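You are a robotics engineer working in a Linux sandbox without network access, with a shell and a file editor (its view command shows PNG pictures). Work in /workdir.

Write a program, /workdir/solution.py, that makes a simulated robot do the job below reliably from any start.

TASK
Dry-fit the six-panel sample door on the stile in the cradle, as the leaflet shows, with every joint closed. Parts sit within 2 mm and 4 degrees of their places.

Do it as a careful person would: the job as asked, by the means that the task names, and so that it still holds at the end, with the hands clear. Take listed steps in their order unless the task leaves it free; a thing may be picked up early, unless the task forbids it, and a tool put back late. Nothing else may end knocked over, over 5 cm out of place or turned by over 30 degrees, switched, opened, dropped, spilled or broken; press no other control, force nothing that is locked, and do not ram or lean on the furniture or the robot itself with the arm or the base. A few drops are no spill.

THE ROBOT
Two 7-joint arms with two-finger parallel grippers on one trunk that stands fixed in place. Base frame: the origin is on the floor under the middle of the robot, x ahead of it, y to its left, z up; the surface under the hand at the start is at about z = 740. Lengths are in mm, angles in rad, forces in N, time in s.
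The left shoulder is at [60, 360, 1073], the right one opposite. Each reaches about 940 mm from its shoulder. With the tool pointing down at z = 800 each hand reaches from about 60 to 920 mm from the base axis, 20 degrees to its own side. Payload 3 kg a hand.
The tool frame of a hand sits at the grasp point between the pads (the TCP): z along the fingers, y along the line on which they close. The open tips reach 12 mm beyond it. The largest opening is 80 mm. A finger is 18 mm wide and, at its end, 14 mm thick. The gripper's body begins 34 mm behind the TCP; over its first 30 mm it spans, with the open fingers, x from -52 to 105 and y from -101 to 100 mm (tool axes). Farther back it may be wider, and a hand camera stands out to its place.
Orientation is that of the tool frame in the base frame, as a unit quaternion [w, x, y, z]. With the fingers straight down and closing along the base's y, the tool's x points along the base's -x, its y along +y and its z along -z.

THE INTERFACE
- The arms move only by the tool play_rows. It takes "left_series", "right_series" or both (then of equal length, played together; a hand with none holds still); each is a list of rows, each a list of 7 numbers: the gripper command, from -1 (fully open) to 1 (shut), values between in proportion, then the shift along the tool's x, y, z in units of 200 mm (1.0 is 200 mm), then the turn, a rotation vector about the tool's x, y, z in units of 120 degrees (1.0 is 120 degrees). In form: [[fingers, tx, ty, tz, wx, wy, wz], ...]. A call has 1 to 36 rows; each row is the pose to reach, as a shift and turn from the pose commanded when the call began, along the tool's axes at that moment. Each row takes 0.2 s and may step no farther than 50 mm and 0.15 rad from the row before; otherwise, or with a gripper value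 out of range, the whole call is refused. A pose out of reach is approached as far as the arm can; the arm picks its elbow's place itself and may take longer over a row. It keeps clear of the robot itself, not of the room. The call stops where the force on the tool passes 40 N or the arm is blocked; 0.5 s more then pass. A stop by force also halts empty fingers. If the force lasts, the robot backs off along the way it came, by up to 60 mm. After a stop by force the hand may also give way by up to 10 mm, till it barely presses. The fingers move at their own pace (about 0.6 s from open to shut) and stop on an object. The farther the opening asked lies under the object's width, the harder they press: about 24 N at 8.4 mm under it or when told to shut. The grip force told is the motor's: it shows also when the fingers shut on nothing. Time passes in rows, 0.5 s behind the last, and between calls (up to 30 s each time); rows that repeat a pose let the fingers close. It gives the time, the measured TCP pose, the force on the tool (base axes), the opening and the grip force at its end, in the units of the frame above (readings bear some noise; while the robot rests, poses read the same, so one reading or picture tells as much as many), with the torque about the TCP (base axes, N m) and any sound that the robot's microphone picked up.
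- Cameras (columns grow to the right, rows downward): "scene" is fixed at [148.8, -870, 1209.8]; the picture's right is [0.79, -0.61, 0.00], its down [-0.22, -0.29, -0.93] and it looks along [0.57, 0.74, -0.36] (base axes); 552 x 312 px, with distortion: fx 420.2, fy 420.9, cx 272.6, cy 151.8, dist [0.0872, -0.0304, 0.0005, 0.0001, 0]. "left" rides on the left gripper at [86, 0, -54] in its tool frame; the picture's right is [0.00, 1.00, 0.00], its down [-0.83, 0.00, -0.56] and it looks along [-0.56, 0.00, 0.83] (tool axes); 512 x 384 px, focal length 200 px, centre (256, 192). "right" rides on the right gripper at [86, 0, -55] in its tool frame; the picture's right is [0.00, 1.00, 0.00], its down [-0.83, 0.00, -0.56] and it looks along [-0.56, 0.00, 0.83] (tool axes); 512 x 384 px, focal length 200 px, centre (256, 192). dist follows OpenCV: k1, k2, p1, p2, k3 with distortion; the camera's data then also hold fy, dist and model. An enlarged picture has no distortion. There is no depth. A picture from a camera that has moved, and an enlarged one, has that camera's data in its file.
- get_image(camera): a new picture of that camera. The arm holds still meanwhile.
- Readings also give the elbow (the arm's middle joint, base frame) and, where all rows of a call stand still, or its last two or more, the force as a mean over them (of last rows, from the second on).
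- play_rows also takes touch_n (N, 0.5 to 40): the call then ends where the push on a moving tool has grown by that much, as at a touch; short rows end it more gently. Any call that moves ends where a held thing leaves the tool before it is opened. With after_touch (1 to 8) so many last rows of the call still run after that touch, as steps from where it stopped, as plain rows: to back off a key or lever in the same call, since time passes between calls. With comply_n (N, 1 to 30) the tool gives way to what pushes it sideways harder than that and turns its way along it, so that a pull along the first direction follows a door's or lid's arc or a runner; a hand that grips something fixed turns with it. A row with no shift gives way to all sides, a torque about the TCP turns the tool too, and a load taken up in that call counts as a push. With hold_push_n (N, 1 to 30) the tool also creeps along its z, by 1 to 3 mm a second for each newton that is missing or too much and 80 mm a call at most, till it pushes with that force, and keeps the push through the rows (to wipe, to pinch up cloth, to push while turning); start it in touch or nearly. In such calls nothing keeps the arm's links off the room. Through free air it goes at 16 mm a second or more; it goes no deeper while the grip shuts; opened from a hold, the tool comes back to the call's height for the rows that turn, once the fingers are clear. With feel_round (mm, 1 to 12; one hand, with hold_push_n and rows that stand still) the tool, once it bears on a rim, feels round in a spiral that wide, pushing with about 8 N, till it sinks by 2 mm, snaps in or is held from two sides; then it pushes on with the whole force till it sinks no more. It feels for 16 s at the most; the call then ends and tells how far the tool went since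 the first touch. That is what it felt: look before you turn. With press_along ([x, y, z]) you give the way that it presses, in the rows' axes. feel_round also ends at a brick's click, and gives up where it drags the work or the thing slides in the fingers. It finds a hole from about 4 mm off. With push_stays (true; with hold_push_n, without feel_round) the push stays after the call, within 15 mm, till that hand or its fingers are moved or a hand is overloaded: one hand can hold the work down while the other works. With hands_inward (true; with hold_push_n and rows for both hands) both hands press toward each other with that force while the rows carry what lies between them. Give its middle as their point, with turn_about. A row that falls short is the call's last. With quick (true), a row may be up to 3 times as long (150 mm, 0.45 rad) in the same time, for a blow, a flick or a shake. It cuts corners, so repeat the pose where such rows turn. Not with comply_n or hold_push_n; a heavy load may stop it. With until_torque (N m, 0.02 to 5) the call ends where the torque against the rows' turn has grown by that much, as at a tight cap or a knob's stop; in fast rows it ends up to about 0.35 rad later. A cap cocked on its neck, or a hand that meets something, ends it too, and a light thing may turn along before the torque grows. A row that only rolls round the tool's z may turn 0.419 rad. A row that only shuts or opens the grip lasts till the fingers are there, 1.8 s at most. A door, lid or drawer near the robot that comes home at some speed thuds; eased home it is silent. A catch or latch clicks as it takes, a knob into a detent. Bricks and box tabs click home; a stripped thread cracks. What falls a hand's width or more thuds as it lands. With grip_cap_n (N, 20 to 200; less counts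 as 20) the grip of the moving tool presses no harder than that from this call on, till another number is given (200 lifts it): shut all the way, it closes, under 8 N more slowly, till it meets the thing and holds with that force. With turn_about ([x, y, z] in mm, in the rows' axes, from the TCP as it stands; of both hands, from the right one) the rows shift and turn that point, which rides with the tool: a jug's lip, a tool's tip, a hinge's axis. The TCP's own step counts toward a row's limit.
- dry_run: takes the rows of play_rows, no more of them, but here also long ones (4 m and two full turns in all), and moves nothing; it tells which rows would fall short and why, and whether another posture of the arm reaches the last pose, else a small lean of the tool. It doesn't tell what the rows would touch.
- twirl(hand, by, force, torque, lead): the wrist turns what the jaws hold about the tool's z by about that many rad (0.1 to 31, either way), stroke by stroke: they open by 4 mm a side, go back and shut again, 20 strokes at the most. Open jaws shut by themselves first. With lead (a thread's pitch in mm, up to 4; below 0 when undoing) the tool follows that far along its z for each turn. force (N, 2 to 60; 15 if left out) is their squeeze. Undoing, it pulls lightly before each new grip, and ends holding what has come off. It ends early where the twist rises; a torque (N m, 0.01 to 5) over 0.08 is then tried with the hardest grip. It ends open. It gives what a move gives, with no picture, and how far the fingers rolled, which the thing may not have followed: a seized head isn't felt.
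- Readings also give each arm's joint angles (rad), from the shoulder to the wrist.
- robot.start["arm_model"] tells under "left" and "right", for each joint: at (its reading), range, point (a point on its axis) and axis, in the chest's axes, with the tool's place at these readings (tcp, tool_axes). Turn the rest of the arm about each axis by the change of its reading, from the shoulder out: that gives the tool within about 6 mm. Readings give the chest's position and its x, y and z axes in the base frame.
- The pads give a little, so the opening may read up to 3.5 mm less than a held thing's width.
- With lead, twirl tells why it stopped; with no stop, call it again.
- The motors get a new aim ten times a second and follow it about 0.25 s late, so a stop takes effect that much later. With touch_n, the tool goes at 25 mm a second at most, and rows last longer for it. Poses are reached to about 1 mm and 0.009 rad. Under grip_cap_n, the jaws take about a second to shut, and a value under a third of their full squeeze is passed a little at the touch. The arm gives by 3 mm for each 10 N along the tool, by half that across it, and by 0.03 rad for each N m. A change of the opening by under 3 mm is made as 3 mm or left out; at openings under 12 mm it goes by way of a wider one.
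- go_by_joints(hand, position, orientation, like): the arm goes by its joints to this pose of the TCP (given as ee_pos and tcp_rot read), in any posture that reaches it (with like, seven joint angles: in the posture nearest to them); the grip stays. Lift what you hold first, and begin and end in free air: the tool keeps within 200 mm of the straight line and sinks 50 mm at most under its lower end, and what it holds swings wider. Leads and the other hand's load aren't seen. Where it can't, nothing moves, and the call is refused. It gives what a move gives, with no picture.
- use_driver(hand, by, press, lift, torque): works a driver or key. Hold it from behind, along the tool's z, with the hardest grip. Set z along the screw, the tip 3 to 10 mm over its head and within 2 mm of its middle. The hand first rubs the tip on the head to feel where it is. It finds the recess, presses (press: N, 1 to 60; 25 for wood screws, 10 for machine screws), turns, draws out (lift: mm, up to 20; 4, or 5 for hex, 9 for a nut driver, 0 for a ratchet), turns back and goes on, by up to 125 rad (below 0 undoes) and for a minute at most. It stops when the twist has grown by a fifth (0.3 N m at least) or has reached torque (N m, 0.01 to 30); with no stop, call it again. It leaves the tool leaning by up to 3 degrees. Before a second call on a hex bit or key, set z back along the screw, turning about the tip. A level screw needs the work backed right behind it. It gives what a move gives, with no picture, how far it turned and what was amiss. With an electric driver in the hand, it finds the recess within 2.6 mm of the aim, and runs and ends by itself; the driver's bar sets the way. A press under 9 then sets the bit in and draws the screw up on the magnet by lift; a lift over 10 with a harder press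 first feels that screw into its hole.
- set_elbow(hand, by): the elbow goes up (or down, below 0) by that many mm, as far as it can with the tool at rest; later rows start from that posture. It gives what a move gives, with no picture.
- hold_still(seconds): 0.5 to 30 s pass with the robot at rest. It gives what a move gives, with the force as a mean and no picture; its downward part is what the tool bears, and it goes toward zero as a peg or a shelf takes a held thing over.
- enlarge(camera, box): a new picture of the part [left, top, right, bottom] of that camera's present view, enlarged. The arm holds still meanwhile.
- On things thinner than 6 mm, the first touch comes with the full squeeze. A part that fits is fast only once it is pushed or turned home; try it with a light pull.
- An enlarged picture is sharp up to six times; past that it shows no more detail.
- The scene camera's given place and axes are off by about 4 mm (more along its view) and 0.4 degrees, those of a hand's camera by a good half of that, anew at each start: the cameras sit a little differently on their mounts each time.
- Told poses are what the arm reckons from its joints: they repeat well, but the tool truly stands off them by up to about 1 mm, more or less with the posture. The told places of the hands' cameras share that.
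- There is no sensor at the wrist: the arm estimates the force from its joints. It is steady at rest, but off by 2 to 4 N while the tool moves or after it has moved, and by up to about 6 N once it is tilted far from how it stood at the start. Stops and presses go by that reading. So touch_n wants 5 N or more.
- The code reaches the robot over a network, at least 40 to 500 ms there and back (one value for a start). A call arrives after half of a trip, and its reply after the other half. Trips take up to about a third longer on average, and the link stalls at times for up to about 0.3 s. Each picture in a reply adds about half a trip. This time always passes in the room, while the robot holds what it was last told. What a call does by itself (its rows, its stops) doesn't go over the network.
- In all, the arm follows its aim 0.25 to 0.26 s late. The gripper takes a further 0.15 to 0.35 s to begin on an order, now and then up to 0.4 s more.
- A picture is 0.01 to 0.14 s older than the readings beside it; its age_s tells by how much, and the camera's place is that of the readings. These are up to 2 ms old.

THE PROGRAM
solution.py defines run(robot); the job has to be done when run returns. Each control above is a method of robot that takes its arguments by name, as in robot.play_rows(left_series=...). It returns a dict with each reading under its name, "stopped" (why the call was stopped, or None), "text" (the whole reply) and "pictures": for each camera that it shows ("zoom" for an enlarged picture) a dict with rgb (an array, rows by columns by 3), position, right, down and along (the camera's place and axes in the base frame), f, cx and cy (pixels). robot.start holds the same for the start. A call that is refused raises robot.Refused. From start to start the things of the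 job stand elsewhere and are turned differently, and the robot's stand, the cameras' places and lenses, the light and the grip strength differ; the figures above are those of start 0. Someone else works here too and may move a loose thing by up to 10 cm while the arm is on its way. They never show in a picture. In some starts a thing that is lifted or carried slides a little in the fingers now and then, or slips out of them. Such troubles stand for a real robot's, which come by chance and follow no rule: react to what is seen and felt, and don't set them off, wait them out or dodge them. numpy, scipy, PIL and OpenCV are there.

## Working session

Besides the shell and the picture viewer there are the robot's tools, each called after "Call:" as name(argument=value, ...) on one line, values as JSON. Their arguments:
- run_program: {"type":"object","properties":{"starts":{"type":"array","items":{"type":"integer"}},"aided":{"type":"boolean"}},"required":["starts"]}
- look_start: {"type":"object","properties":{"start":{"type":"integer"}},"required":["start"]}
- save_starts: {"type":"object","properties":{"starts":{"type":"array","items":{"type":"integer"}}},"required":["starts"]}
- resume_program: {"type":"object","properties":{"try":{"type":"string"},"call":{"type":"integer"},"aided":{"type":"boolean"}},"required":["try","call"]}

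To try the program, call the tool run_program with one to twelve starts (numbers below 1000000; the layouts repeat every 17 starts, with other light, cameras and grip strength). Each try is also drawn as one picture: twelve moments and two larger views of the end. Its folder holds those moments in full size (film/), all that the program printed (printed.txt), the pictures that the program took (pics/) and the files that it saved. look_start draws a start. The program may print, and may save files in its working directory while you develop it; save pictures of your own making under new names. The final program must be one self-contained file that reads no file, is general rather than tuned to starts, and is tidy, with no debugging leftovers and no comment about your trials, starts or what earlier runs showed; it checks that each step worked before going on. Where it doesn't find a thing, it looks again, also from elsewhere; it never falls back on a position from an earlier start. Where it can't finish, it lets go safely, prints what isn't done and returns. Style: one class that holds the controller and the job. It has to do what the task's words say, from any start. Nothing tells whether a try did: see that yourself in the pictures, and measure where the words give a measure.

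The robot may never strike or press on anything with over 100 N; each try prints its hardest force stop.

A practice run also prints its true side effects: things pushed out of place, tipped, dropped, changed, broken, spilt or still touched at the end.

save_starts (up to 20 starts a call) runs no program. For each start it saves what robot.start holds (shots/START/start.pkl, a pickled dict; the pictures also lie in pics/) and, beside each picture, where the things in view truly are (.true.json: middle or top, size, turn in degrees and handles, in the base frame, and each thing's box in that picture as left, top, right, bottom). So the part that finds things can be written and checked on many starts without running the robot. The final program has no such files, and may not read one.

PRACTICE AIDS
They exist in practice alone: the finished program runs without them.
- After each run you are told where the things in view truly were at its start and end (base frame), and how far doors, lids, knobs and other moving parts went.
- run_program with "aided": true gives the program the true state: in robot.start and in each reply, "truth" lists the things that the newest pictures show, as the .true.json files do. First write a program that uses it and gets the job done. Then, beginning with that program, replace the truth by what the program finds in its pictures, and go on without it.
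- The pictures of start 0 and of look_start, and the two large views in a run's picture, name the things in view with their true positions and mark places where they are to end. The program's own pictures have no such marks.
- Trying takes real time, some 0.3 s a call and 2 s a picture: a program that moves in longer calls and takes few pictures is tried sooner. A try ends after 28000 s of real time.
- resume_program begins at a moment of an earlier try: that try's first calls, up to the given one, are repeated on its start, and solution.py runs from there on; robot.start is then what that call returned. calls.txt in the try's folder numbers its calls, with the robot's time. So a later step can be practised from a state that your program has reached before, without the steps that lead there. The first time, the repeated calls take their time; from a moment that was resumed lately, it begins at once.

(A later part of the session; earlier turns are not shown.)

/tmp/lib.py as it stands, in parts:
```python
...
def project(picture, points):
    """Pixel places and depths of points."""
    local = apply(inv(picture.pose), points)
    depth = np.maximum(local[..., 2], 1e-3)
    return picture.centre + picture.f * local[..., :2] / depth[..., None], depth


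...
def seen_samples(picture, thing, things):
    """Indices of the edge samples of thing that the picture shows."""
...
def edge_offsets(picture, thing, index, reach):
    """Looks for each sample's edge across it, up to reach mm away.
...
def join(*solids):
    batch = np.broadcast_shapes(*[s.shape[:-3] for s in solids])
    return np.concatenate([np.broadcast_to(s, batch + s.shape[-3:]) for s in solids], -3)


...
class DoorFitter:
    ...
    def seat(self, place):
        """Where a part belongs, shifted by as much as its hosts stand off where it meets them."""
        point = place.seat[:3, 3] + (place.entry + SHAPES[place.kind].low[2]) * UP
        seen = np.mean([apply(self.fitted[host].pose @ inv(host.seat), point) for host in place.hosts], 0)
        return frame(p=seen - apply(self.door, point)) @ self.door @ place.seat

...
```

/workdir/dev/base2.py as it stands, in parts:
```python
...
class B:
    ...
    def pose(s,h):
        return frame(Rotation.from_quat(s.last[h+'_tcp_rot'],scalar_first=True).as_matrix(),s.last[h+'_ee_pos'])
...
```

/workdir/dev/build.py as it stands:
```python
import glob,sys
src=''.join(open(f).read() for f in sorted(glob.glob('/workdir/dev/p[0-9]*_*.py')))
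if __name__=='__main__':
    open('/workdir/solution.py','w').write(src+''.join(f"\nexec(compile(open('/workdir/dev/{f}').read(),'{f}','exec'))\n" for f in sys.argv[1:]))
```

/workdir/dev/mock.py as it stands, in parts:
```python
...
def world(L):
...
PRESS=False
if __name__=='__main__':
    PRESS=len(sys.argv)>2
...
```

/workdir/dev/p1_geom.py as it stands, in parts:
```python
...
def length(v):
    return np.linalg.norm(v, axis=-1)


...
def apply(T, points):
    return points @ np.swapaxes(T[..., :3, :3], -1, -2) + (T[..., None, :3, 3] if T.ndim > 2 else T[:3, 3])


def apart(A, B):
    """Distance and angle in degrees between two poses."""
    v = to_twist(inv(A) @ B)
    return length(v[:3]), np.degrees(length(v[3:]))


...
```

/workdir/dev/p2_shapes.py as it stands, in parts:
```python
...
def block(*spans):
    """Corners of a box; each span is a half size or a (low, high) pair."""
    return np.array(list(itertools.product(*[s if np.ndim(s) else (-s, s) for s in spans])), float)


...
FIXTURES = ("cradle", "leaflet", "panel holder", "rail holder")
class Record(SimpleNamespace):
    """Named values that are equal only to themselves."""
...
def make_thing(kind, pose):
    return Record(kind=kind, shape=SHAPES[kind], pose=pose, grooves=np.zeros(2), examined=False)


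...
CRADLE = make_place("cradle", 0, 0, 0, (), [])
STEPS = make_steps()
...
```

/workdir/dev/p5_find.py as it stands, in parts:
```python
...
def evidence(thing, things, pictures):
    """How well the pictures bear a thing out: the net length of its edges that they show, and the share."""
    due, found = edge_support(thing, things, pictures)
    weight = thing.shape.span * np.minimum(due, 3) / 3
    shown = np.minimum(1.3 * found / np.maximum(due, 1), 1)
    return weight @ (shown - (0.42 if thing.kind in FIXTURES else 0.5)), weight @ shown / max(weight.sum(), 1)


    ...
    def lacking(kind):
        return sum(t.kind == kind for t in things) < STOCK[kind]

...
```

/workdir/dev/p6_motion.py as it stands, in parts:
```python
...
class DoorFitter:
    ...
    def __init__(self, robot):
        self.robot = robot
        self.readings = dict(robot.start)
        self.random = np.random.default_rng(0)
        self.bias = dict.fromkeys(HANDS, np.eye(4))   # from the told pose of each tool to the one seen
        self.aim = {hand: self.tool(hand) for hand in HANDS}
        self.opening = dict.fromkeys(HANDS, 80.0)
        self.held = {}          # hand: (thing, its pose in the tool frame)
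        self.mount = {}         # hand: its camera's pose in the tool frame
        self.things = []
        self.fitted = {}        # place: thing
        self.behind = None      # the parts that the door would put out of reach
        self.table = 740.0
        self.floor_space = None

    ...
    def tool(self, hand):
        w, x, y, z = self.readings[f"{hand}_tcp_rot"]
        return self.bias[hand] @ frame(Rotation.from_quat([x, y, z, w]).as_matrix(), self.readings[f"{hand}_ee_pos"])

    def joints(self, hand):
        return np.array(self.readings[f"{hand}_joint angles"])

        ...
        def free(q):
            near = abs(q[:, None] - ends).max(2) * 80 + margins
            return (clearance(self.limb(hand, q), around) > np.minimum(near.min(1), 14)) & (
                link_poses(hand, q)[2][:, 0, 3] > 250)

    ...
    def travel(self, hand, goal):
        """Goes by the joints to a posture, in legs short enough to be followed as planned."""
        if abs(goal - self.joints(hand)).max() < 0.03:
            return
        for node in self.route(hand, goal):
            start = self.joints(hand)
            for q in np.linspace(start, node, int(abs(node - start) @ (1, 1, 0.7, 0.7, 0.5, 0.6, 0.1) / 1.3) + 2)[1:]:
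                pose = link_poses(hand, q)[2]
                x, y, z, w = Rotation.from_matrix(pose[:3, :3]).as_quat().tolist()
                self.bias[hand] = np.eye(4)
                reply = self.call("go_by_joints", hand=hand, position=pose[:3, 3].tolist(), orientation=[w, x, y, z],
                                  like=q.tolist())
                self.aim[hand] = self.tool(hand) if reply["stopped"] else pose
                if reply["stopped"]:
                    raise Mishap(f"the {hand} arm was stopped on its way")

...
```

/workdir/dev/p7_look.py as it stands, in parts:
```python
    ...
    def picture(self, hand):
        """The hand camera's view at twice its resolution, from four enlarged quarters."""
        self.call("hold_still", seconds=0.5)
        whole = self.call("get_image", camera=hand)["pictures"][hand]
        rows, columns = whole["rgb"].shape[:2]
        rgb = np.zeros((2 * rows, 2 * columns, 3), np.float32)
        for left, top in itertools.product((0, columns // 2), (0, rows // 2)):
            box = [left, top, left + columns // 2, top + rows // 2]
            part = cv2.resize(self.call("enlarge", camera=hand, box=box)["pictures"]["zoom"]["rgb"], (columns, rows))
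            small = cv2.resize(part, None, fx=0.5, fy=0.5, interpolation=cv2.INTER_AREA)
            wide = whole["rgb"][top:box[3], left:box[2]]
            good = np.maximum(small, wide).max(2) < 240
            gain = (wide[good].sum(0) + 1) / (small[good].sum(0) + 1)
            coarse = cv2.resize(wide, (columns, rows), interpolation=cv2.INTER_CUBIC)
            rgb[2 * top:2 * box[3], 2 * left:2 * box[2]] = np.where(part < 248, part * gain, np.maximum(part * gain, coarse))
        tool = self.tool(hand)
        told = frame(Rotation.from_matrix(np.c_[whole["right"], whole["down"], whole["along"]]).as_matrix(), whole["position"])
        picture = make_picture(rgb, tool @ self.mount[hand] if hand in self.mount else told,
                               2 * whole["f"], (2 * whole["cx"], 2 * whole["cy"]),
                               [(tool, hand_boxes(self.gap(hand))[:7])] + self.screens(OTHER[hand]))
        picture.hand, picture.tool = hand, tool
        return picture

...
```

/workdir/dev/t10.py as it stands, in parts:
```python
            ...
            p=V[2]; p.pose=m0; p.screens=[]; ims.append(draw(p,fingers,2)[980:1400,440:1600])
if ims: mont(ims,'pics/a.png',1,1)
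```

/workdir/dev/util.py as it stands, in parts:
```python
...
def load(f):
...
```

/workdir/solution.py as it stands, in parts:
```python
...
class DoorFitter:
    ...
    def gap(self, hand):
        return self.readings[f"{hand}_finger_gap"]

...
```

```bash
cd /workdir/dev; cat p9_*.py
```

```text
    # ------------------------------------------------------------ handling

    def close_on(self, hand, thing, grasp):
        """Goes in from the drawn-back pose and shuts the fingers on the part."""
        tool = thing.pose @ grasp.meet
        self.glide(hand, tool @ shift(z=-BACK), step=8)
        if self.move(hand, tool, step=4, touch_n=10):
            self.settle(hand, tool, 0.4)
            self.set_fingers(hand, 0)
            if -4.5 < self.gap(hand) - grasp.width < 2.5:
                thing.gripped = float(grasp.width)
                self.held[hand] = thing, inv(grasp.tool)
                return
        self.set_fingers(hand, grasp.opening)
        self.move(hand, tool @ shift(z=-BACK), step=8)
        raise Mishap(f"the {hand} hand got no hold of the {thing.kind}", thing.pose[:3, 3])

    def let_go(self, hand):
        thing, _ = self.held.pop(hand)
        self.set_fingers(hand, thing.gripped + PLAY)
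        self.move(hand, self.aim[hand] @ shift(z=-15), step=3)
        self.glide(hand, self.aim[hand] @ shift(z=15 - BACK), step=10)

    def check_hold(self, hand, pictures=None, others=()):
        """Makes sure that the part is still in the fingers and measures how it sits."""
        thing, _ = self.held[hand]
        pictures = pictures or [self.picture(hand)]
        if self.gap(hand) < thing.gripped - 6:
            del self.held[hand]
            self.things.remove(thing)
            raise Mishap(f"the {thing.kind} slipped out", thing.pose[:3, 3])
        self.track(thing, pictures, self.tool(hand) @ shift(z=PAD), others)

    def pick_up(self, hand, thing, grasp):
        self.park(OTHER[hand])
        self.set_fingers(hand, grasp.opening)
        self.travel(hand, grasp.q[0])
        self.track(thing, [self.picture(hand)], frame(rot(0, np.pi / 2), thing.pose[:3, 3]))
        if np.greater(apart(grasp.pose, thing.pose), 4).any():
            return
        self.close_on(hand, thing, grasp)
        self.glide(hand, shift(z=20) @ self.aim[hand], step=4)
        self.glide(hand, shift(z=RISE - 20) @ self.aim[hand], step=10)
        self.check_hold(hand)

    def hand_over(self, giver, thing, plan):
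        taker, grip = OTHER[giver], self.held[giver][1]
        self.park(taker)
        self.travel(giver, plan.postures[0])
        self.set_fingers(taker, plan.taker.width + PLAY)
        self.travel(taker, plan.postures[1])
        self.check_hold(giver, [self.picture(giver), self.picture(taker)])
        if np.greater(apart(grip, self.held[giver][1]), 3).any():
            return
        self.close_on(taker, thing, Record(meet=plan.taker.tool, opening=self.opening[taker], **vars(plan.taker)))
        self.let_go(giver)
        self.park(giver)
        self.check_hold(taker)

    def lay_aside(self, hand, thing):
        spot = self.resting(hand, thing) or self.resting(hand, thing)
        if spot is None:
            raise Mishap(f"no room to lay the {thing.kind} down")
        self.park(OTHER[hand])
        self.travel(hand, spot.q[2])
        self.check_hold(hand)
        tool = spot.pose @ inv(self.held[hand][1])
        self.glide(hand, shift(z=12) @ tool, step=10)
        self.move(hand, shift(z=-2) @ tool, step=2, touch_n=6)
        self.let_go(hand)
        thing.pose = spot.pose
        self.track(thing, [self.picture(hand)], frame(rot(0, np.pi / 2), thing.pose[:3, 3]))

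    def drag(self, thing, hand, posture, tips, corners):
        self.park(OTHER[hand])
        self.set_fingers(hand, 20)
        self.travel(hand, posture)
        before = thing.pose[:3, 3]
        self.track(thing, [self.picture(hand)], frame(rot(0, np.pi / 2), before))
        tips = frame(p=thing.pose[:3, 3] - before) @ tips
        self.glide(hand, shift(z=8) @ tips, step=8)
        self.move(hand, shift(z=-8) @ tips, step=2, touch_n=5)
        for step in np.diff(corners, axis=0):
            for _ in range(count := int(np.ceil(length(step) / 120))):
                self.aim[hand] = self.tool(hand)
                self.move(hand, frame(p=step / count) @ self.aim[hand], step=4, hold_push_n=7,
                          press_along=(-self.aim[hand][2, :3]).tolist())
        thing.pose = frame(p=(self.tool(hand) - tips)[:3, 3] * (1, 1, 0)) @ thing.pose
        self.aim[hand] = self.tool(hand)
        self.move(hand, shift(z=45) @ self.aim[hand], step=6)
        self.aim[hand] = self.tool(hand)
        self.track(thing, [self.picture(hand)], frame(rot(0, np.pi / 2), thing.pose[:3, 3]))

    def joint_views(self, thing, spot, avoid=()):
        """Pictures from the front, by a free hand, of a part that stands at spot; of both ends if it is long."""
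        offsets = (-150, 150) if thing.kind == "stile" else (0,)
        targets = [spot + offset * self.door[:3, 0] for offset in offsets]
        return [picture for target in targets for picture in self.view_towards(
            target, 0, 20, 190, target + block(3, min(thing.shape.high[0], 60), 15), avoid=avoid)]

    def insert(self, hand, thing, place, fitting):
        """Lines the held part up over its place, lowers it in and lets go."""
        flip = min(thing.shape.flips, key=lambda f: apart(self.seat(place) @ f, fitting.pose)[1])
        release = min(place.releases, key=lambda h: abs(fitting.pose[2, 3] - self.seat(place)[2, 3] - h))
        hosts, planned = [self.fitted[host] for host in place.hosts], self.held[hand][1]
        swept = [self.limb(hand, q) for q in fitting.q]

        def tool_at(height, nudge=(0, 0)):
            return shift(z=height) @ self.seat(place) @ shift(*nudge) @ flip @ inv(self.held[hand][1])

        def look(height):
            spot = self.seat(place)[:3, 3] + (height + thing.shape.low[2] + 8) * UP
            self.check_hold(hand, self.joint_views(thing, spot, swept) + [self.picture(hand)], hosts)

        self.park(OTHER[hand])
        self.travel(hand, fitting.q[2])
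        self.check_hold(hand, others=hosts)
        gates = [place.entry + 4] + [place.entry - 16] * (place.entry > 20)
        for nudge in ((0, 0), (0, 0), (0.6, 0), (-0.6, 0), (0, 0.7), (0, -0.7)):
            if np.greater(apart(planned, self.held[hand][1]), 4).any():
                break
            self.glide(hand, tool_at(gates[0] + 6), step=6)
            for gate, goal in zip(gates, gates[1:] + [release - 2 * (release == 0)]):
                self.settle(hand, tool_at(gate))
                for _ in range(3):
                    look(gate)
                    off = length(apply(tool_at(gate), apply(self.held[hand][1], thing.shape.corners)) - apply(thing.pose, thing.shape.corners))
                    self.settle(hand, tool_at(gate, nudge), 0.1)
                    if off.max() < 1.5:
                        break
                step = tool_at(goal, nudge) @ inv(tool_at(gate, nudge))
                self.move(hand, step @ self.aim[hand], step=2, touch_n=6)
                if self.tool(hand)[2, 3] > tool_at(max(goal, 0))[2, 3] + 2.5:
                    break
            else:
                self.let_go(hand)
                thing.pose, self.fitted[place] = self.seat(place), thing
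                self.seat_home(place, release)
                return
            self.move(hand, shift(z=tool_at(gates[0] + 6)[2, 3] - self.aim[hand][2, 3]) @ self.aim[hand], step=5)
            self.check_hold(hand, others=hosts)
        else:
            raise Mishap(f"the {thing.kind} does not go in")

    def seat_error(self, place):
        """How far the middle of a fitted part stands off its seat, and how far its higher end stands over it."""
        error = to_twist(inv(self.door @ shift(*place.seat[:3, 3])) @ self.fitted[place].pose @ frame(place.seat[:3, :3].T))
        return error[:3], error[2] + abs(error[4]) * SHAPES[place.kind].high[0], error[4]

    def seat_home(self, place, highest=0):
        """Looks whether a part has gone all the way in, and presses it down if not."""
        thing, hosts = self.fitted[place], [self.fitted[host] for host in place.hosts]
        for _ in range(5):
            thing.pose = self.seat(place)
            pictures = self.joint_views(thing, thing.pose[:3, 3] + (thing.shape.low[2] + 20) * UP)
            moves = slides(self.door @ shift(*place.seat[:3, 3]), (0,), np.arange(0, highest + 9, 4), (0, -3, 3))
            if locate(thing, self.things, pictures, moves) < 0.5:
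                break
            self.observe(pictures, [thing, *hosts])
            error, proud, slope = self.seat_error(place)
            if length(error[:2]) > 3.5:
                break
            if place is BASE and proud < 1.5:
                thing.pose = level(thing.pose)
            if proud < 1.5:
                return
            self.press(thing, -np.sign(slope) * min(abs(slope) * thing.shape.high[0] / 2, 0.7), proud)
        del self.fitted[place]
        raise Mishap(f"the {thing.kind} is not in its place", thing.pose[:3, 3])

    def press(self, thing, side, depth):
        """Presses a part down by depth with the shut fingertips, at that share of the way to its end."""
        top = apply(frame(self.door[:3, :3], thing.pose[:3, 3]), thing.shape.high * (side, 0, 1))
        tips = fingertip_poses(top, self.door[:3, 0], (0, -25, 25, -45, 45, -65, 65, -85, 85), (0, -20, 20, -40, 40))
        paths, around = np.stack([shift(z=15) @ tips @ shift(z=-30), shift(z=8) @ tips, shift(z=-depth) @ tips], 1), self.room(thing)
        paths = paths[clearance(solid(paths, hand_boxes(0)), around, 4).min(1) > 2]
        hand, q, cost = min(((hand, *self.reach(hand, paths, around)) for hand in HANDS), key=lambda c: c[2].min(initial=np.inf))
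        if np.isinf(cost.min(initial=np.inf)):
            raise Mishap(f"no way to press the {thing.kind} down")
        start, over, home = paths[cost.argmin()]
        self.park(OTHER[hand])
        self.set_fingers(hand, 0)
        self.travel(hand, q[cost.argmin(), 0])
        self.glide(hand, over, step=8)
        self.move(hand, shift(z=-5) @ home, step=2, touch_n=15)
        self.move(hand, over, start, step=8)

    # ------------------------------------------------------------ the job

    def open_places(self):
        """The empty places of the first step that isn't done."""
        return next((places for step in STEPS if (places := [p for p in step if p not in self.fitted])), [])

    def parts_for(self, place):
        """The parts that may go in a place; the stile that lies groove down is kept for the top."""
        parts = [t for t in self.things if t.kind == place.kind and t not in self.fitted.values()]
        return sorted(parts, key=lambda t: -t.pose[2, 2])[:1] if place is BASE else parts

    def in_the_way(self):
        """The parts that have to be brought forward before the rails go in."""
        if self.behind is None:
            around = join(self.room(*self.loose()), self.ghost())
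            self.behind = [] if len(self.fitted) > 2 else [
                t for t in self.loose() if not t.kind.endswith("panel") and sum(len(p.cost) for p in self.pickings(t, around).values()) < 3]
            self.behind.sort(key=lambda t: t.kind.endswith("rail"))
        return self.behind

    def fetch(self, thing, depth=2):
        """Picks a part up, or does something that brings this nearer; tells whether there was a way."""
        around = self.room(thing)
        for lean in (0, 10, 18):
            picks = [(p.cost.min(), hand, p) for hand, p in self.pickings(thing, around, lean).items() if len(p.cost)]
            if picks:
                _, hand, grasps = min(picks, key=lambda p: p[0])
                self.pick_up(hand, thing, pick_from(grasps, grasps.cost.argmin()))
                return True
        near = sorted((t for t in self.loose() if t is not thing and not t.kind.endswith("panel")),
                      key=lambda t: float(clearance(solid_of([t]), solid_of([thing]), 200)))[:3 * bool(depth)]
        for gone in [[t] for t in near] + [near] * bool(near):
            if any(len(p.cost) for lean in (0, 18) for p in self.pickings(thing, self.room(thing, *gone), lean).values()):
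                if any(self.fetch(t, depth - 1) for t in gone):
                    return True
        if way := self.dragging(thing):
            self.drag(thing, *way)
            return True
        return any(self.fetch(t, 0) for t in near[:2])

    def carry_on(self, hand, thing):
        """Takes the part in the hand one stage nearer to its place, or lays it aside if it isn't due."""
        for place in self.open_places():
            if thing in self.parts_for(place) and (place is BASE or not set(self.in_the_way()) - {thing}):
                for _ in range(3):
                    if plan := self.plan(thing, place, {hand: self.grasp_held(hand)}):
                        return self.insert(hand, thing, place, plan.fitting) if plan.fitting else self.hand_over(hand, thing, plan)
        self.lay_aside(hand, thing)
        self.behind = None

    def advance(self):
        """Does the next thing that needs doing; tells whether there was a way."""
        for thing in (t for t in self.loose() if t.kind in ("stile", "bottom rail", "frieze rail", "top rail") and not t.examined):
            self.examine(thing)
        self.sort_rails()
        for hand, (thing, _) in list(self.held.items()):
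            self.carry_on(hand, thing)
            return True
        due = [(place, thing) for place in self.open_places() for thing in self.parts_for(place)]
        for thing in list(self.in_the_way()):
            if (len(self.behind) > 1 or thing not in [t for _, t in due]) and self.fetch(thing):
                self.behind = None
                return True
        plans = [(plan.cost, thing, plan) for place, thing in due
                 if (plan := self.plan(thing, place, self.pickings(thing, self.room(thing))))]
        if plans:
            _, thing, plan = min(plans, key=lambda p: p[0])
            self.pick_up(plan.hand, thing, plan.grasp)
            return True
        return any(self.fetch(thing) for _, thing in due)

    def take_stock(self):
        """The first look round: the things, the table and the stile that may already lie in the cradle."""
        self.survey()
        if "cradle" in self.lacking():
            raise Mishap("no cradle in sight")
        self.table = np.median([apply(t.pose, t.shape.corners)[:, 2].min() for t in self.things if not t.kind.endswith("panel")])
        middles = np.array([t.pose[:2, 3] for t in self.things if t.kind != "leaflet"])
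        self.floor_space = middles.min(0), middles.max(0)
        cradle = self.fitted[CRADLE] = next(t for t in self.things if t.kind == "cradle")
        cradle.pose = level(cradle.pose @ turn(2, 180 * (cradle.pose[0, 1] < 0)))
        for stile in self.parts_for(BASE):
            if length(stile.pose[:3, 3] - cradle.pose[:3, 3]) < 6 and stile.pose[2, 2] > 0.99:
                self.examine(stile)
                stile.pose, self.fitted[BASE] = level(stile.pose), stile

    def recover(self, mishap):
        for hand in HANDS:
            self.aim[hand] = self.tool(hand)
        self.survey(getattr(mishap, "spot", None))

    def run(self):
        self.take_stock()
        mishaps = 0
        for _ in range(120):
            try:
                if not self.open_places() or not self.advance():
                    break
            except (Mishap, self.robot.Refused) as mishap:
                print(mishap)
                mishaps += 1
                if mishaps > 3:
                    break
                self.recover(mishap)
        for hand in HANDS:
            self.park(hand)


def run(robot):
    DoorFitter(robot).run()
```

```bash
cd /workdir; cat dev/data.py; cat > dev/top.py <<'E'
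from mock import *
def topview(things,extra=(),sc=0.42):
    im=np.full((int(640*sc),int(1560*sc),3),255,np.uint8)
    def px(p): return np.c_[(900-p[:,1])*sc,(1160-p[:,0])*sc].astype(np.int32)
    for x in (527,600,700,800,900,1000): cv2.line(im,(0,int((1160-x)*sc)),(im.shape[1],int((1160-x)*sc)),(220,220,220))
    for t in sorted(things,key=lambda t:(t.kind not in FIXTURES,t.pose[2,3])):
        c={'pale':(225,190,110),'red':(200,60,40),'brown':(110,80,50),'white':(170,170,200)}[t.shape.colour]
        if t.kind.endswith('muntin'): c=(60,170,60)
        if t.kind.endswith('rail'): c=(70,120,230)
        for b in t.shape.boxes:
            h=cv2.convexHull(px(apply(t.pose,block(*b.T)))); cv2.fillPoly(im,[h],c); cv2.polylines(im,[h],True,(0,0,0))
    return im
if __name__=='__main__':
    ims=[]
    for L in map(int,sys.argv[1].split(',')):
        im=topview(world(L)); cv2.putText(im,f'L{L}',(5,20),0,.7,(0,0,0),2); ims.append(im)
    while len(ims)%3: ims.append(ims[0]*0)
    cv2.imwrite('pics/a.png',np.vstack([np.hstack(ims[i:i+3]) for i in range(0,len(ims),3)])[...,::-1])
E
export OMP_NUM_THREADS=1; python3 dev/top.py 0,1,2,3,4,5,6,7,8,9,10,11,12,13,14,15,16
```

```text
import pickle,sys,os,time
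sys.path.insert(0,"/workdir/dev"); from mont import mont
os.chdir('/workdir')
def lib(*names):
    import build
    open('/tmp/lib.py','w').write(build.src)
    g={}; exec(compile(build.src,'/tmp/lib.py','exec'),g)
    return g
```

View /workdir/pics/a.png

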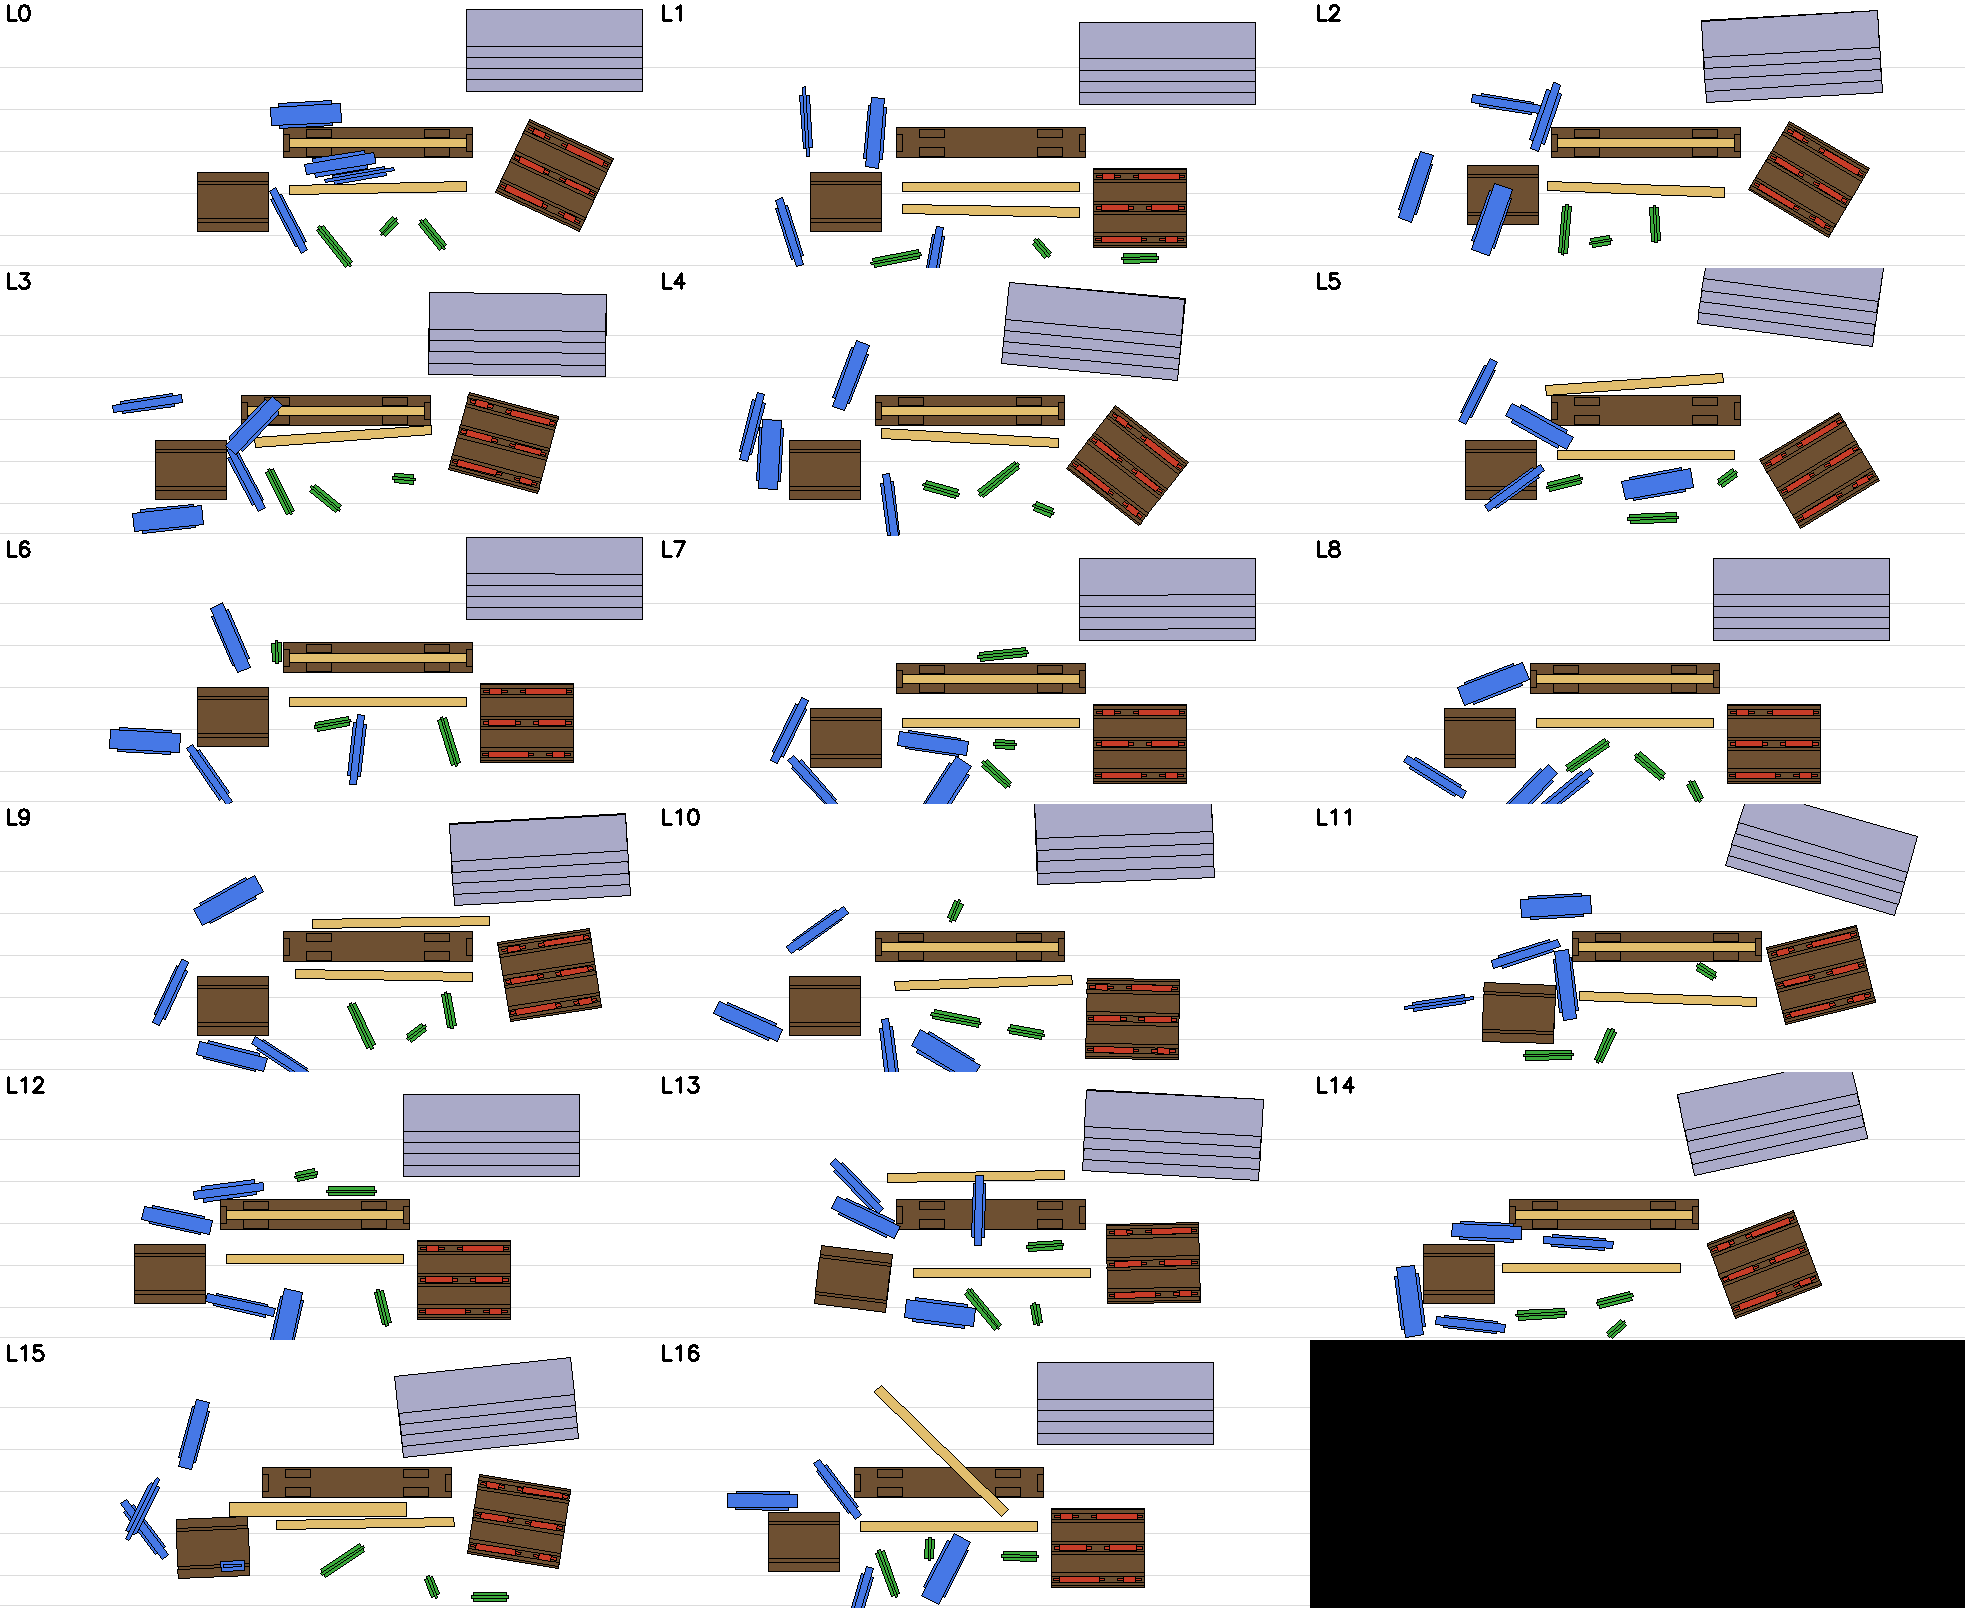

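View /workdir/start0/pics/000_scene.png

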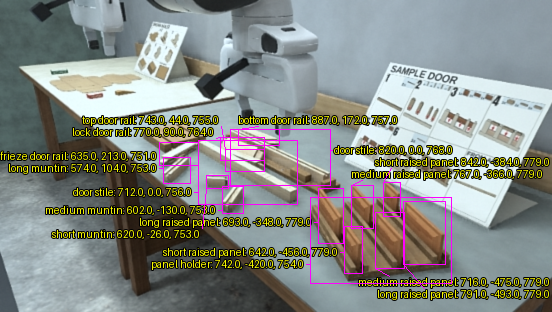

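```bash
cd /workdir; df -h . | tail -1; du -sh runs; ls runs | tail -3; ls runs/$(ls runs | tail -1); cat dev/mont.py; cat > dev/x3.py <<'E'
import os,pickle,time,traceback,sys
np.set_printoptions(precision=2,suppress=True,linewidth=170)
_f=open('log.txt','w'); os.makedirs('ov',exist_ok=True); os.makedirs('st',exist_ok=True)
_S=SimpleNamespace(n=0,depth=0,truth={},ov=0,t0=time.time())
def _nm(t): return t.kind.replace(' muntin','M').replace(' rail','R').replace(' panel','P').replace('medium','med')
def _pp(T): return '('+' '.join(f'{v:.1f}' for v in T[:3,3])+'|'+' '.join(f'{v:.1f}' for v in Rotation.from_matrix(T[:3,:3]).as_euler('ZYX',degrees=True))+')'
def _log(*a): print(' '*_S.depth+' '.join(str(x) for x in a),file=_f,flush=True)
def _tr(t):
    c=[v for v in _S.truth if v['name'].replace('door ','').replace('raised ','').split()[-1]==t.kind.split()[-1]]
    if not c: return ''
    v=min(c,key=lambda v:length(t.pose[:3,3]-v['centre'])); d=t.pose[:3,3]-v['centre']
    return f"[true {v['centre']} y{v['yaw']} t{v['tilt']}{' ERR' if abs(d).max()>2.5 else ''}]"
def _rgb(p): return np.clip(np.exp(p.tone/TONES)-40,0,255).astype(np.uint8)
def _draw(p,things):
    im=_rgb(p)
    for t in things:
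        i=seen_samples(p,t,things)
        if not len(i): continue
        o,s,scale,_=edge_offsets(p,t,i,.7); ok=(s>.015)&(abs(o)<np.maximum(1,.7*scale))
        d=t.shape.along[i]*t.shape.span[i,None]*.2
        a=project(p,apply(t.pose,t.shape.at[i]-d))[0]; b=project(p,apply(t.pose,t.shape.at[i]+d))[0]
        for x,y,k in zip(a,b,ok): cv2.line(im,tuple((x*16).clip(-1e6,1e6).astype(int).tolist()),tuple((y*16).clip(-1e6,1e6).astype(int).tolist()),(0,90,255) if k else (255,0,0),1,cv2.LINE_AA,4)
    return im
def _ov(s,pictures):
    names=[]
    for p in pictures:
        _S.ov+=1; cv2.imwrite(f'ov/{_S.ov}.jpg',_draw(p,s.things)[...,::-1],[1,88]); names.append(_S.ov)
    return 'ov'+','.join(map(str,names))
def _pack(s,pictures,name,**more):
    V=[dict(rgb=cv2.imencode('.jpg',_rgb(p),[1,96])[1],pose=p.pose,f=p.f,centre=p.centre+.5,screens=p.screens,tool=p.tool,hand=p.hand) for p in pictures]
    pickle.dump(dict(V=V,things=[(t.kind,t.pose) for t in s.things],truth=_S.truth,**more),open(f'st/{name}.pkl','wb'))
_B=DoorFitter
def _state(s):
    P=[CRADLE]+[p for st in STEPS for p in st]; ix=lambda t:s.things.index(t)
    def enc(v):
        if isinstance(v,Record) and v in s.things: return ('T',ix(v))
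        if isinstance(v,Record) and v in P: return ('P',P.index(v))
        if isinstance(v,dict): return ('D',[(enc(a),enc(b)) for a,b in v.items()])
        if isinstance(v,(list,tuple,set)): return ('L',type(v),[enc(a) for a in v])
        if isinstance(v,Record): return ('R',{a:enc(b) for a,b in vars(v).items() if a!='shape'})
        return ('V',v)
    return dict(things=[{k:v for k,v in vars(t).items() if k!='shape'} for t in s.things],rest={k:enc(v) for k,v in vars(s).items() if k not in('robot','readings','things')})
def _restore(s,d):
    P=[CRADLE]+[p for st in STEPS for p in st]
    s.things=[make_thing(t['kind'],t['pose']) for t in d['things']]
    for a,b in zip(s.things,d['things']): vars(a).update(b)
    def dec(v):
        if v[0]=='T': return s.things[v[1]]
        if v[0]=='P': return P[v[1]]
        if v[0]=='D': return {dec(a):dec(b) for a,b in v[1]}
        if v[0]=='L': return v[1](dec(a) for a in v[2])
        if v[0]=='R': return Record(**{a:dec(b) for a,b in v[1].items()})
        return v[1]
    vars(s).update({k:dec(v) for k,v in d['rest'].items()})
class DoorFitter(_B):
    def call(s,name,**a):
        _S.n+=1
        try: r=super().call(name,**a)
        except s.robot.Refused as e: _log('REFUSED',name,str(e)[:300]); raise
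        if r.get('truth') and name=='get_image': _S.truth=r['truth']
        h='left' if 'left_series' in a else 'right' if 'right_series' in a else a.get('hand')
        if r.get('stopped') or 'touch_n' in a or 'hold_push_n' in a:
            _log(f'#{_S.n}',name,h,{k:v for k,v in a.items() if k in('touch_n','hold_push_n','comply_n')},'F',r.get(f'{h}_ft_force'),s.tool(h)[:3,3].round(1),'STOP '+str(r['stopped'])[:110] if r.get('stopped') else '')
        if name=='go_by_joints' and abs(s.joints(h)-a['like']).max()>.3: _log('posture off',(s.joints(h)-a['like']).round(2))
        for l in r.get('text','').split('\n'):
            if any(w in l.lower() for w in('sound','heard','thud')): _log('SOUND',l[:200])
        return r
    def observe(s,pictures,free):
        b=[t.pose for t in free]; c=[p.pose for p in pictures]
        if os.path.exists('/workdir/dev/PACK'): _pack(s,pictures,f'o{_S.ov+1}',free=[s.things.index(t) for t in free])
        super().observe(pictures,free)
        _log('see',_nm(free[0]),_pp(free[0].pose),_tr(free[0]),'d',' '.join('%.1f/%.1f'%apart(x,t.pose) for x,t in zip(b,free)),'cam',' '.join('%.1f'%apart(x,p.pose)[0] for x,p in zip(c,pictures)),'sh%.2f'%evidence(free[0],s.things,pictures)[1],_ov(s,pictures))
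    def track(s,t,pictures,*a,**k):
        b=t.pose
        try: r=super().track(t,pictures,*a,**k)
        except Mishap: _log('LOST',_nm(t),_pp(t.pose),_tr(t),_ov(s,pictures)); _pack(s,pictures,f'lost{_S.ov}',free=[s.things.index(t)] if t in s.things else []); raise
        if np.greater(apart(b,t.pose),2.5).any(): _log('moved %.1f mm %.1f deg'%apart(b,t.pose))
        return r
    def survey(s,*a,**k):
        _log('survey',a); super().survey(*a,**k)
        _log('lacking',s.lacking(),' '.join(_nm(t)+str(t.pose[:3,3].round().astype(int)) for t in s.things))
    def take_stock(s):
        if s.robot.start['time_s']>1:
            import glob
            for f in sorted(glob.glob(f"/workdir/runs/*_start*/st/at_*_{s.robot.start['time_s']:.1f}.pkl"))[::-1]:
                d=pickle.load(open(f,'rb'))
                if abs(d['q']-np.r_[s.joints('left'),s.joints('right')]).max()<.01:
                    _restore(s,d); _S.n=d['n']; _log('restored',f); return
            raise SystemExit('no state')
        super().take_stock()
    def advance(s):
        pickle.dump(dict(_state(s),n=_S.n,q=np.r_[s.joints('left'),s.joints('right')]),open(f"st/at_{_S.n}_{s.readings['time_s']:.1f}.pkl",'wb'))
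        _log(f"== call {_S.n} t={s.readings['time_s']:.0f} real={time.time()-_S.t0:.0f} fitted={len(s.fitted)-1}")
        if os.path.exists('/workdir/dev/STOP') or os.path.exists('STOP'): raise SystemExit('stopped by hand')
        return super().advance()
    def recover(s,m,*a): _log('MISHAP',m); return super().recover(m,*a)
    def seat_error(s,p):
        r=super().seat_error(p); _log('seat',p.kind,*[np.round(x,2) for x in r]); return r
def _wrap(name,fmt):
    if not hasattr(DoorFitter,name): return
    f=getattr(DoorFitter,name)
    def g(s,*a,**k):
        try: _log(name.upper(),fmt(s,*a,**k))
        except Exception as e: _log(name.upper(),'?')
        _S.depth+=1
        try: return f(s,*a,**k)
        finally: _S.depth-=1
    setattr(DoorFitter,name,g)
def _gd(g,pose): return f"ax{abs(g.tool[:3,1]).argmax()} at{(g.tool[:3,3]+PAD*g.tool[:3,2]).round()} z{(pose@g.tool)[:3,2].round(1)} c{g.cost:.1f}"
_wrap('pick_up',lambda s,h,t,g:f"{h} {_nm(t)} {_gd(g,t.pose)} lean{apart(g.meet,g.tool)[1]:.0f}")
_wrap('hand_over',lambda s,h,t,p:f"{h} {_nm(t)} {_gd(p.taker,np.eye(4))}")
_wrap('insert',lambda s,h,t,p,f:f"{h} {_nm(t)} {_gd(f,f.pose)} rel{f.pose[2,3]-s.seat(p)[2,3]:.0f}")
_wrap('lay_aside',lambda s,h,t,*a:f"{h} {_nm(t)}")
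_wrap('drag',lambda s,t,*a:f"{_nm(t)}")
_wrap('examine',lambda s,t:f"{_nm(t)}")
_wrap('press',lambda s,t,*a:f"{_nm(t)} {np.round(a,2)}")
_wrap('let_go',lambda s,h,*a:f"{h} gap{s.gap(h):.1f} grip{s.readings[h+'_grasp_force']:.0f} F{s.readings[h+'_ft_force']}")
def run(robot):
    try: DoorFitter(robot).run()
    except SystemExit as e: _log(e)
    except Exception: _log(traceback.format_exc()); raise
    _log('END real',round(time.time()-_S.t0),'cpu',round(time.process_time()))
E
touch dev/PACK; python3 dev/build.py x3.py
```

```text
/dev/vda        252G  2.9G   79G   4% /
646M	runs
016_start44
016_start45
016_start46
calls.txt
film
film.png
pics
printed.txt
solution.py
import sys
from PIL import Image
def mont(files,out,cols=3,scale=1):
    ims=[Image.open(f).convert('RGB') if isinstance(f,str) else Image.fromarray(f) for f in files]
    w=max(i.size[0] for i in ims);h=max(i.size[1] for i in ims)
    cols=min(cols,len(ims))
    M=Image.new('RGB',(w*cols,h*((len(ims)+cols-1)//cols)))
    for i,im in enumerate(ims): M.paste(im,((i%cols)*w,(i//cols)*h))
    if scale!=1: M=M.resize((int(M.size[0]*scale),int(M.size[1]*scale)),Image.LANCZOS)
    M.save(out)
if __name__=='__main__':
    mont(sys.argv[3:],'/workdir/pics/m.png',int(sys.argv[1]),float(sys.argv[2]))
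```

Call:
run_program(starts=[8], aided=true)

```text
start 8: the program crashed; ended at 2208 s after 2686 calls; force stops 0; side effects: sd panel short1 is still touched; sd muntin short is still touched; picture: runs/017_start8/film.png
truly, at the start (base frame, mm): door stile middle [715.0, 150.0, 756.0], turned -90.0 degrees; bottom door rail middle [808.0, 463.0, 751.0], turned 21.0 degrees; lock door rail middle [545.0, 379.0, 751.0], turned -134.0 degrees; frieze door rail middle [548.0, 294.0, 751.0], turned 39.0 degrees; top door rail middle [587.0, 602.0, 751.0], turned -32.0 degrees; medium raised panel middle [665.0, -145.0, 779.0], turned -90.0 degrees; medium raised panel middle [665.0, -265.0, 779.0], turned -90.0 degrees; medium muntin middle [612.0, 91.0, 753.0], turned 50.0 degrees; long raised panel middle [590.0, -160.0, 779.0], turned -90.0 degrees; long raised panel middle [740.0, -250.0, 779.0], turned -90.0 degrees; long muntin middle [637.0, 239.0, 753.0], turned 125.0 degrees; short raised panel middle [590.0, -280.0, 779.0], turned -90.0 degrees; short raised panel middle [740.0, -130.0, 779.0], turned -90.0 degrees; short muntin middle [552.0, -16.0, 753.0], turned -151.0 degrees; door stile middle [820.0, 150.0, 768.0], turned -90.0 degrees; panel holder middle [665.0, -205.0, 754.0], turned -90.0 degrees
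truly, at the end (base frame, mm): door stile middle [700.0, 153.0, 756.0], turned -92.0 degrees; bottom door rail middle [820.0, 321.0, 847.0], turned -90.0 degrees; frieze door rail middle [821.0, 41.0, 847.0], turned -90.0 degrees; top door rail middle [821.0, -35.0, 847.0], turned -91.0 degrees; medium raised panel middle [665.0, -265.0, 779.0], turned -90.0 degrees; long raised panel middle [821.0, 111.0, 809.0], turned -90.0 degrees; long raised panel middle [740.0, -250.0, 779.0], turned -90.0 degrees; long muntin middle [821.0, 113.0, 846.0], turned -90.0 degrees; short raised panel middle [821.0, 3.0, 808.0], turned -90.0 degrees; short raised panel middle [821.0, 3.0, 869.0], turned -91.0 degrees; short muntin middle [821.0, 3.0, 927.0], turned -90.0 degrees; door stile middle [820.0, 150.0, 768.0], turned -90.0 degrees; panel holder middle [665.0, -205.0, 754.0], turned -90.0 degrees; leaflet middle [1009.0, -270.0, 873.0], turned -90.0 degrees; rail holder middle [680.0, 495.0, 754.0], turned -90.0 degrees
the short panel is not in its place
it found no way there; nothing moved
the left hand got no hold of the short muntin
it found no way there; nothing moved
Traceback (most recent call last):
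  File "x3.py", line 119, in run
  File "solution.py", line 1724, in run
    self.park(hand)
    ~~~~~~~~~^^^^^^
  File "solution.py", line 1072, in park
    self.travel(hand, self.PARKED)
    ~~~~~~~~~~~^^^^^^^^^^^^^^^^^^^
  File "solution.py", line 1059, in travel
    for node in self.route(hand, goal):
                ~~~~~~~~~~^^^^^^^^^^^^
  File "solution.py", line 1053, in route
    raise Mishap(f"no free way for the {hand} arm")
<run_path>.Mishap: no free way for the right arm
```

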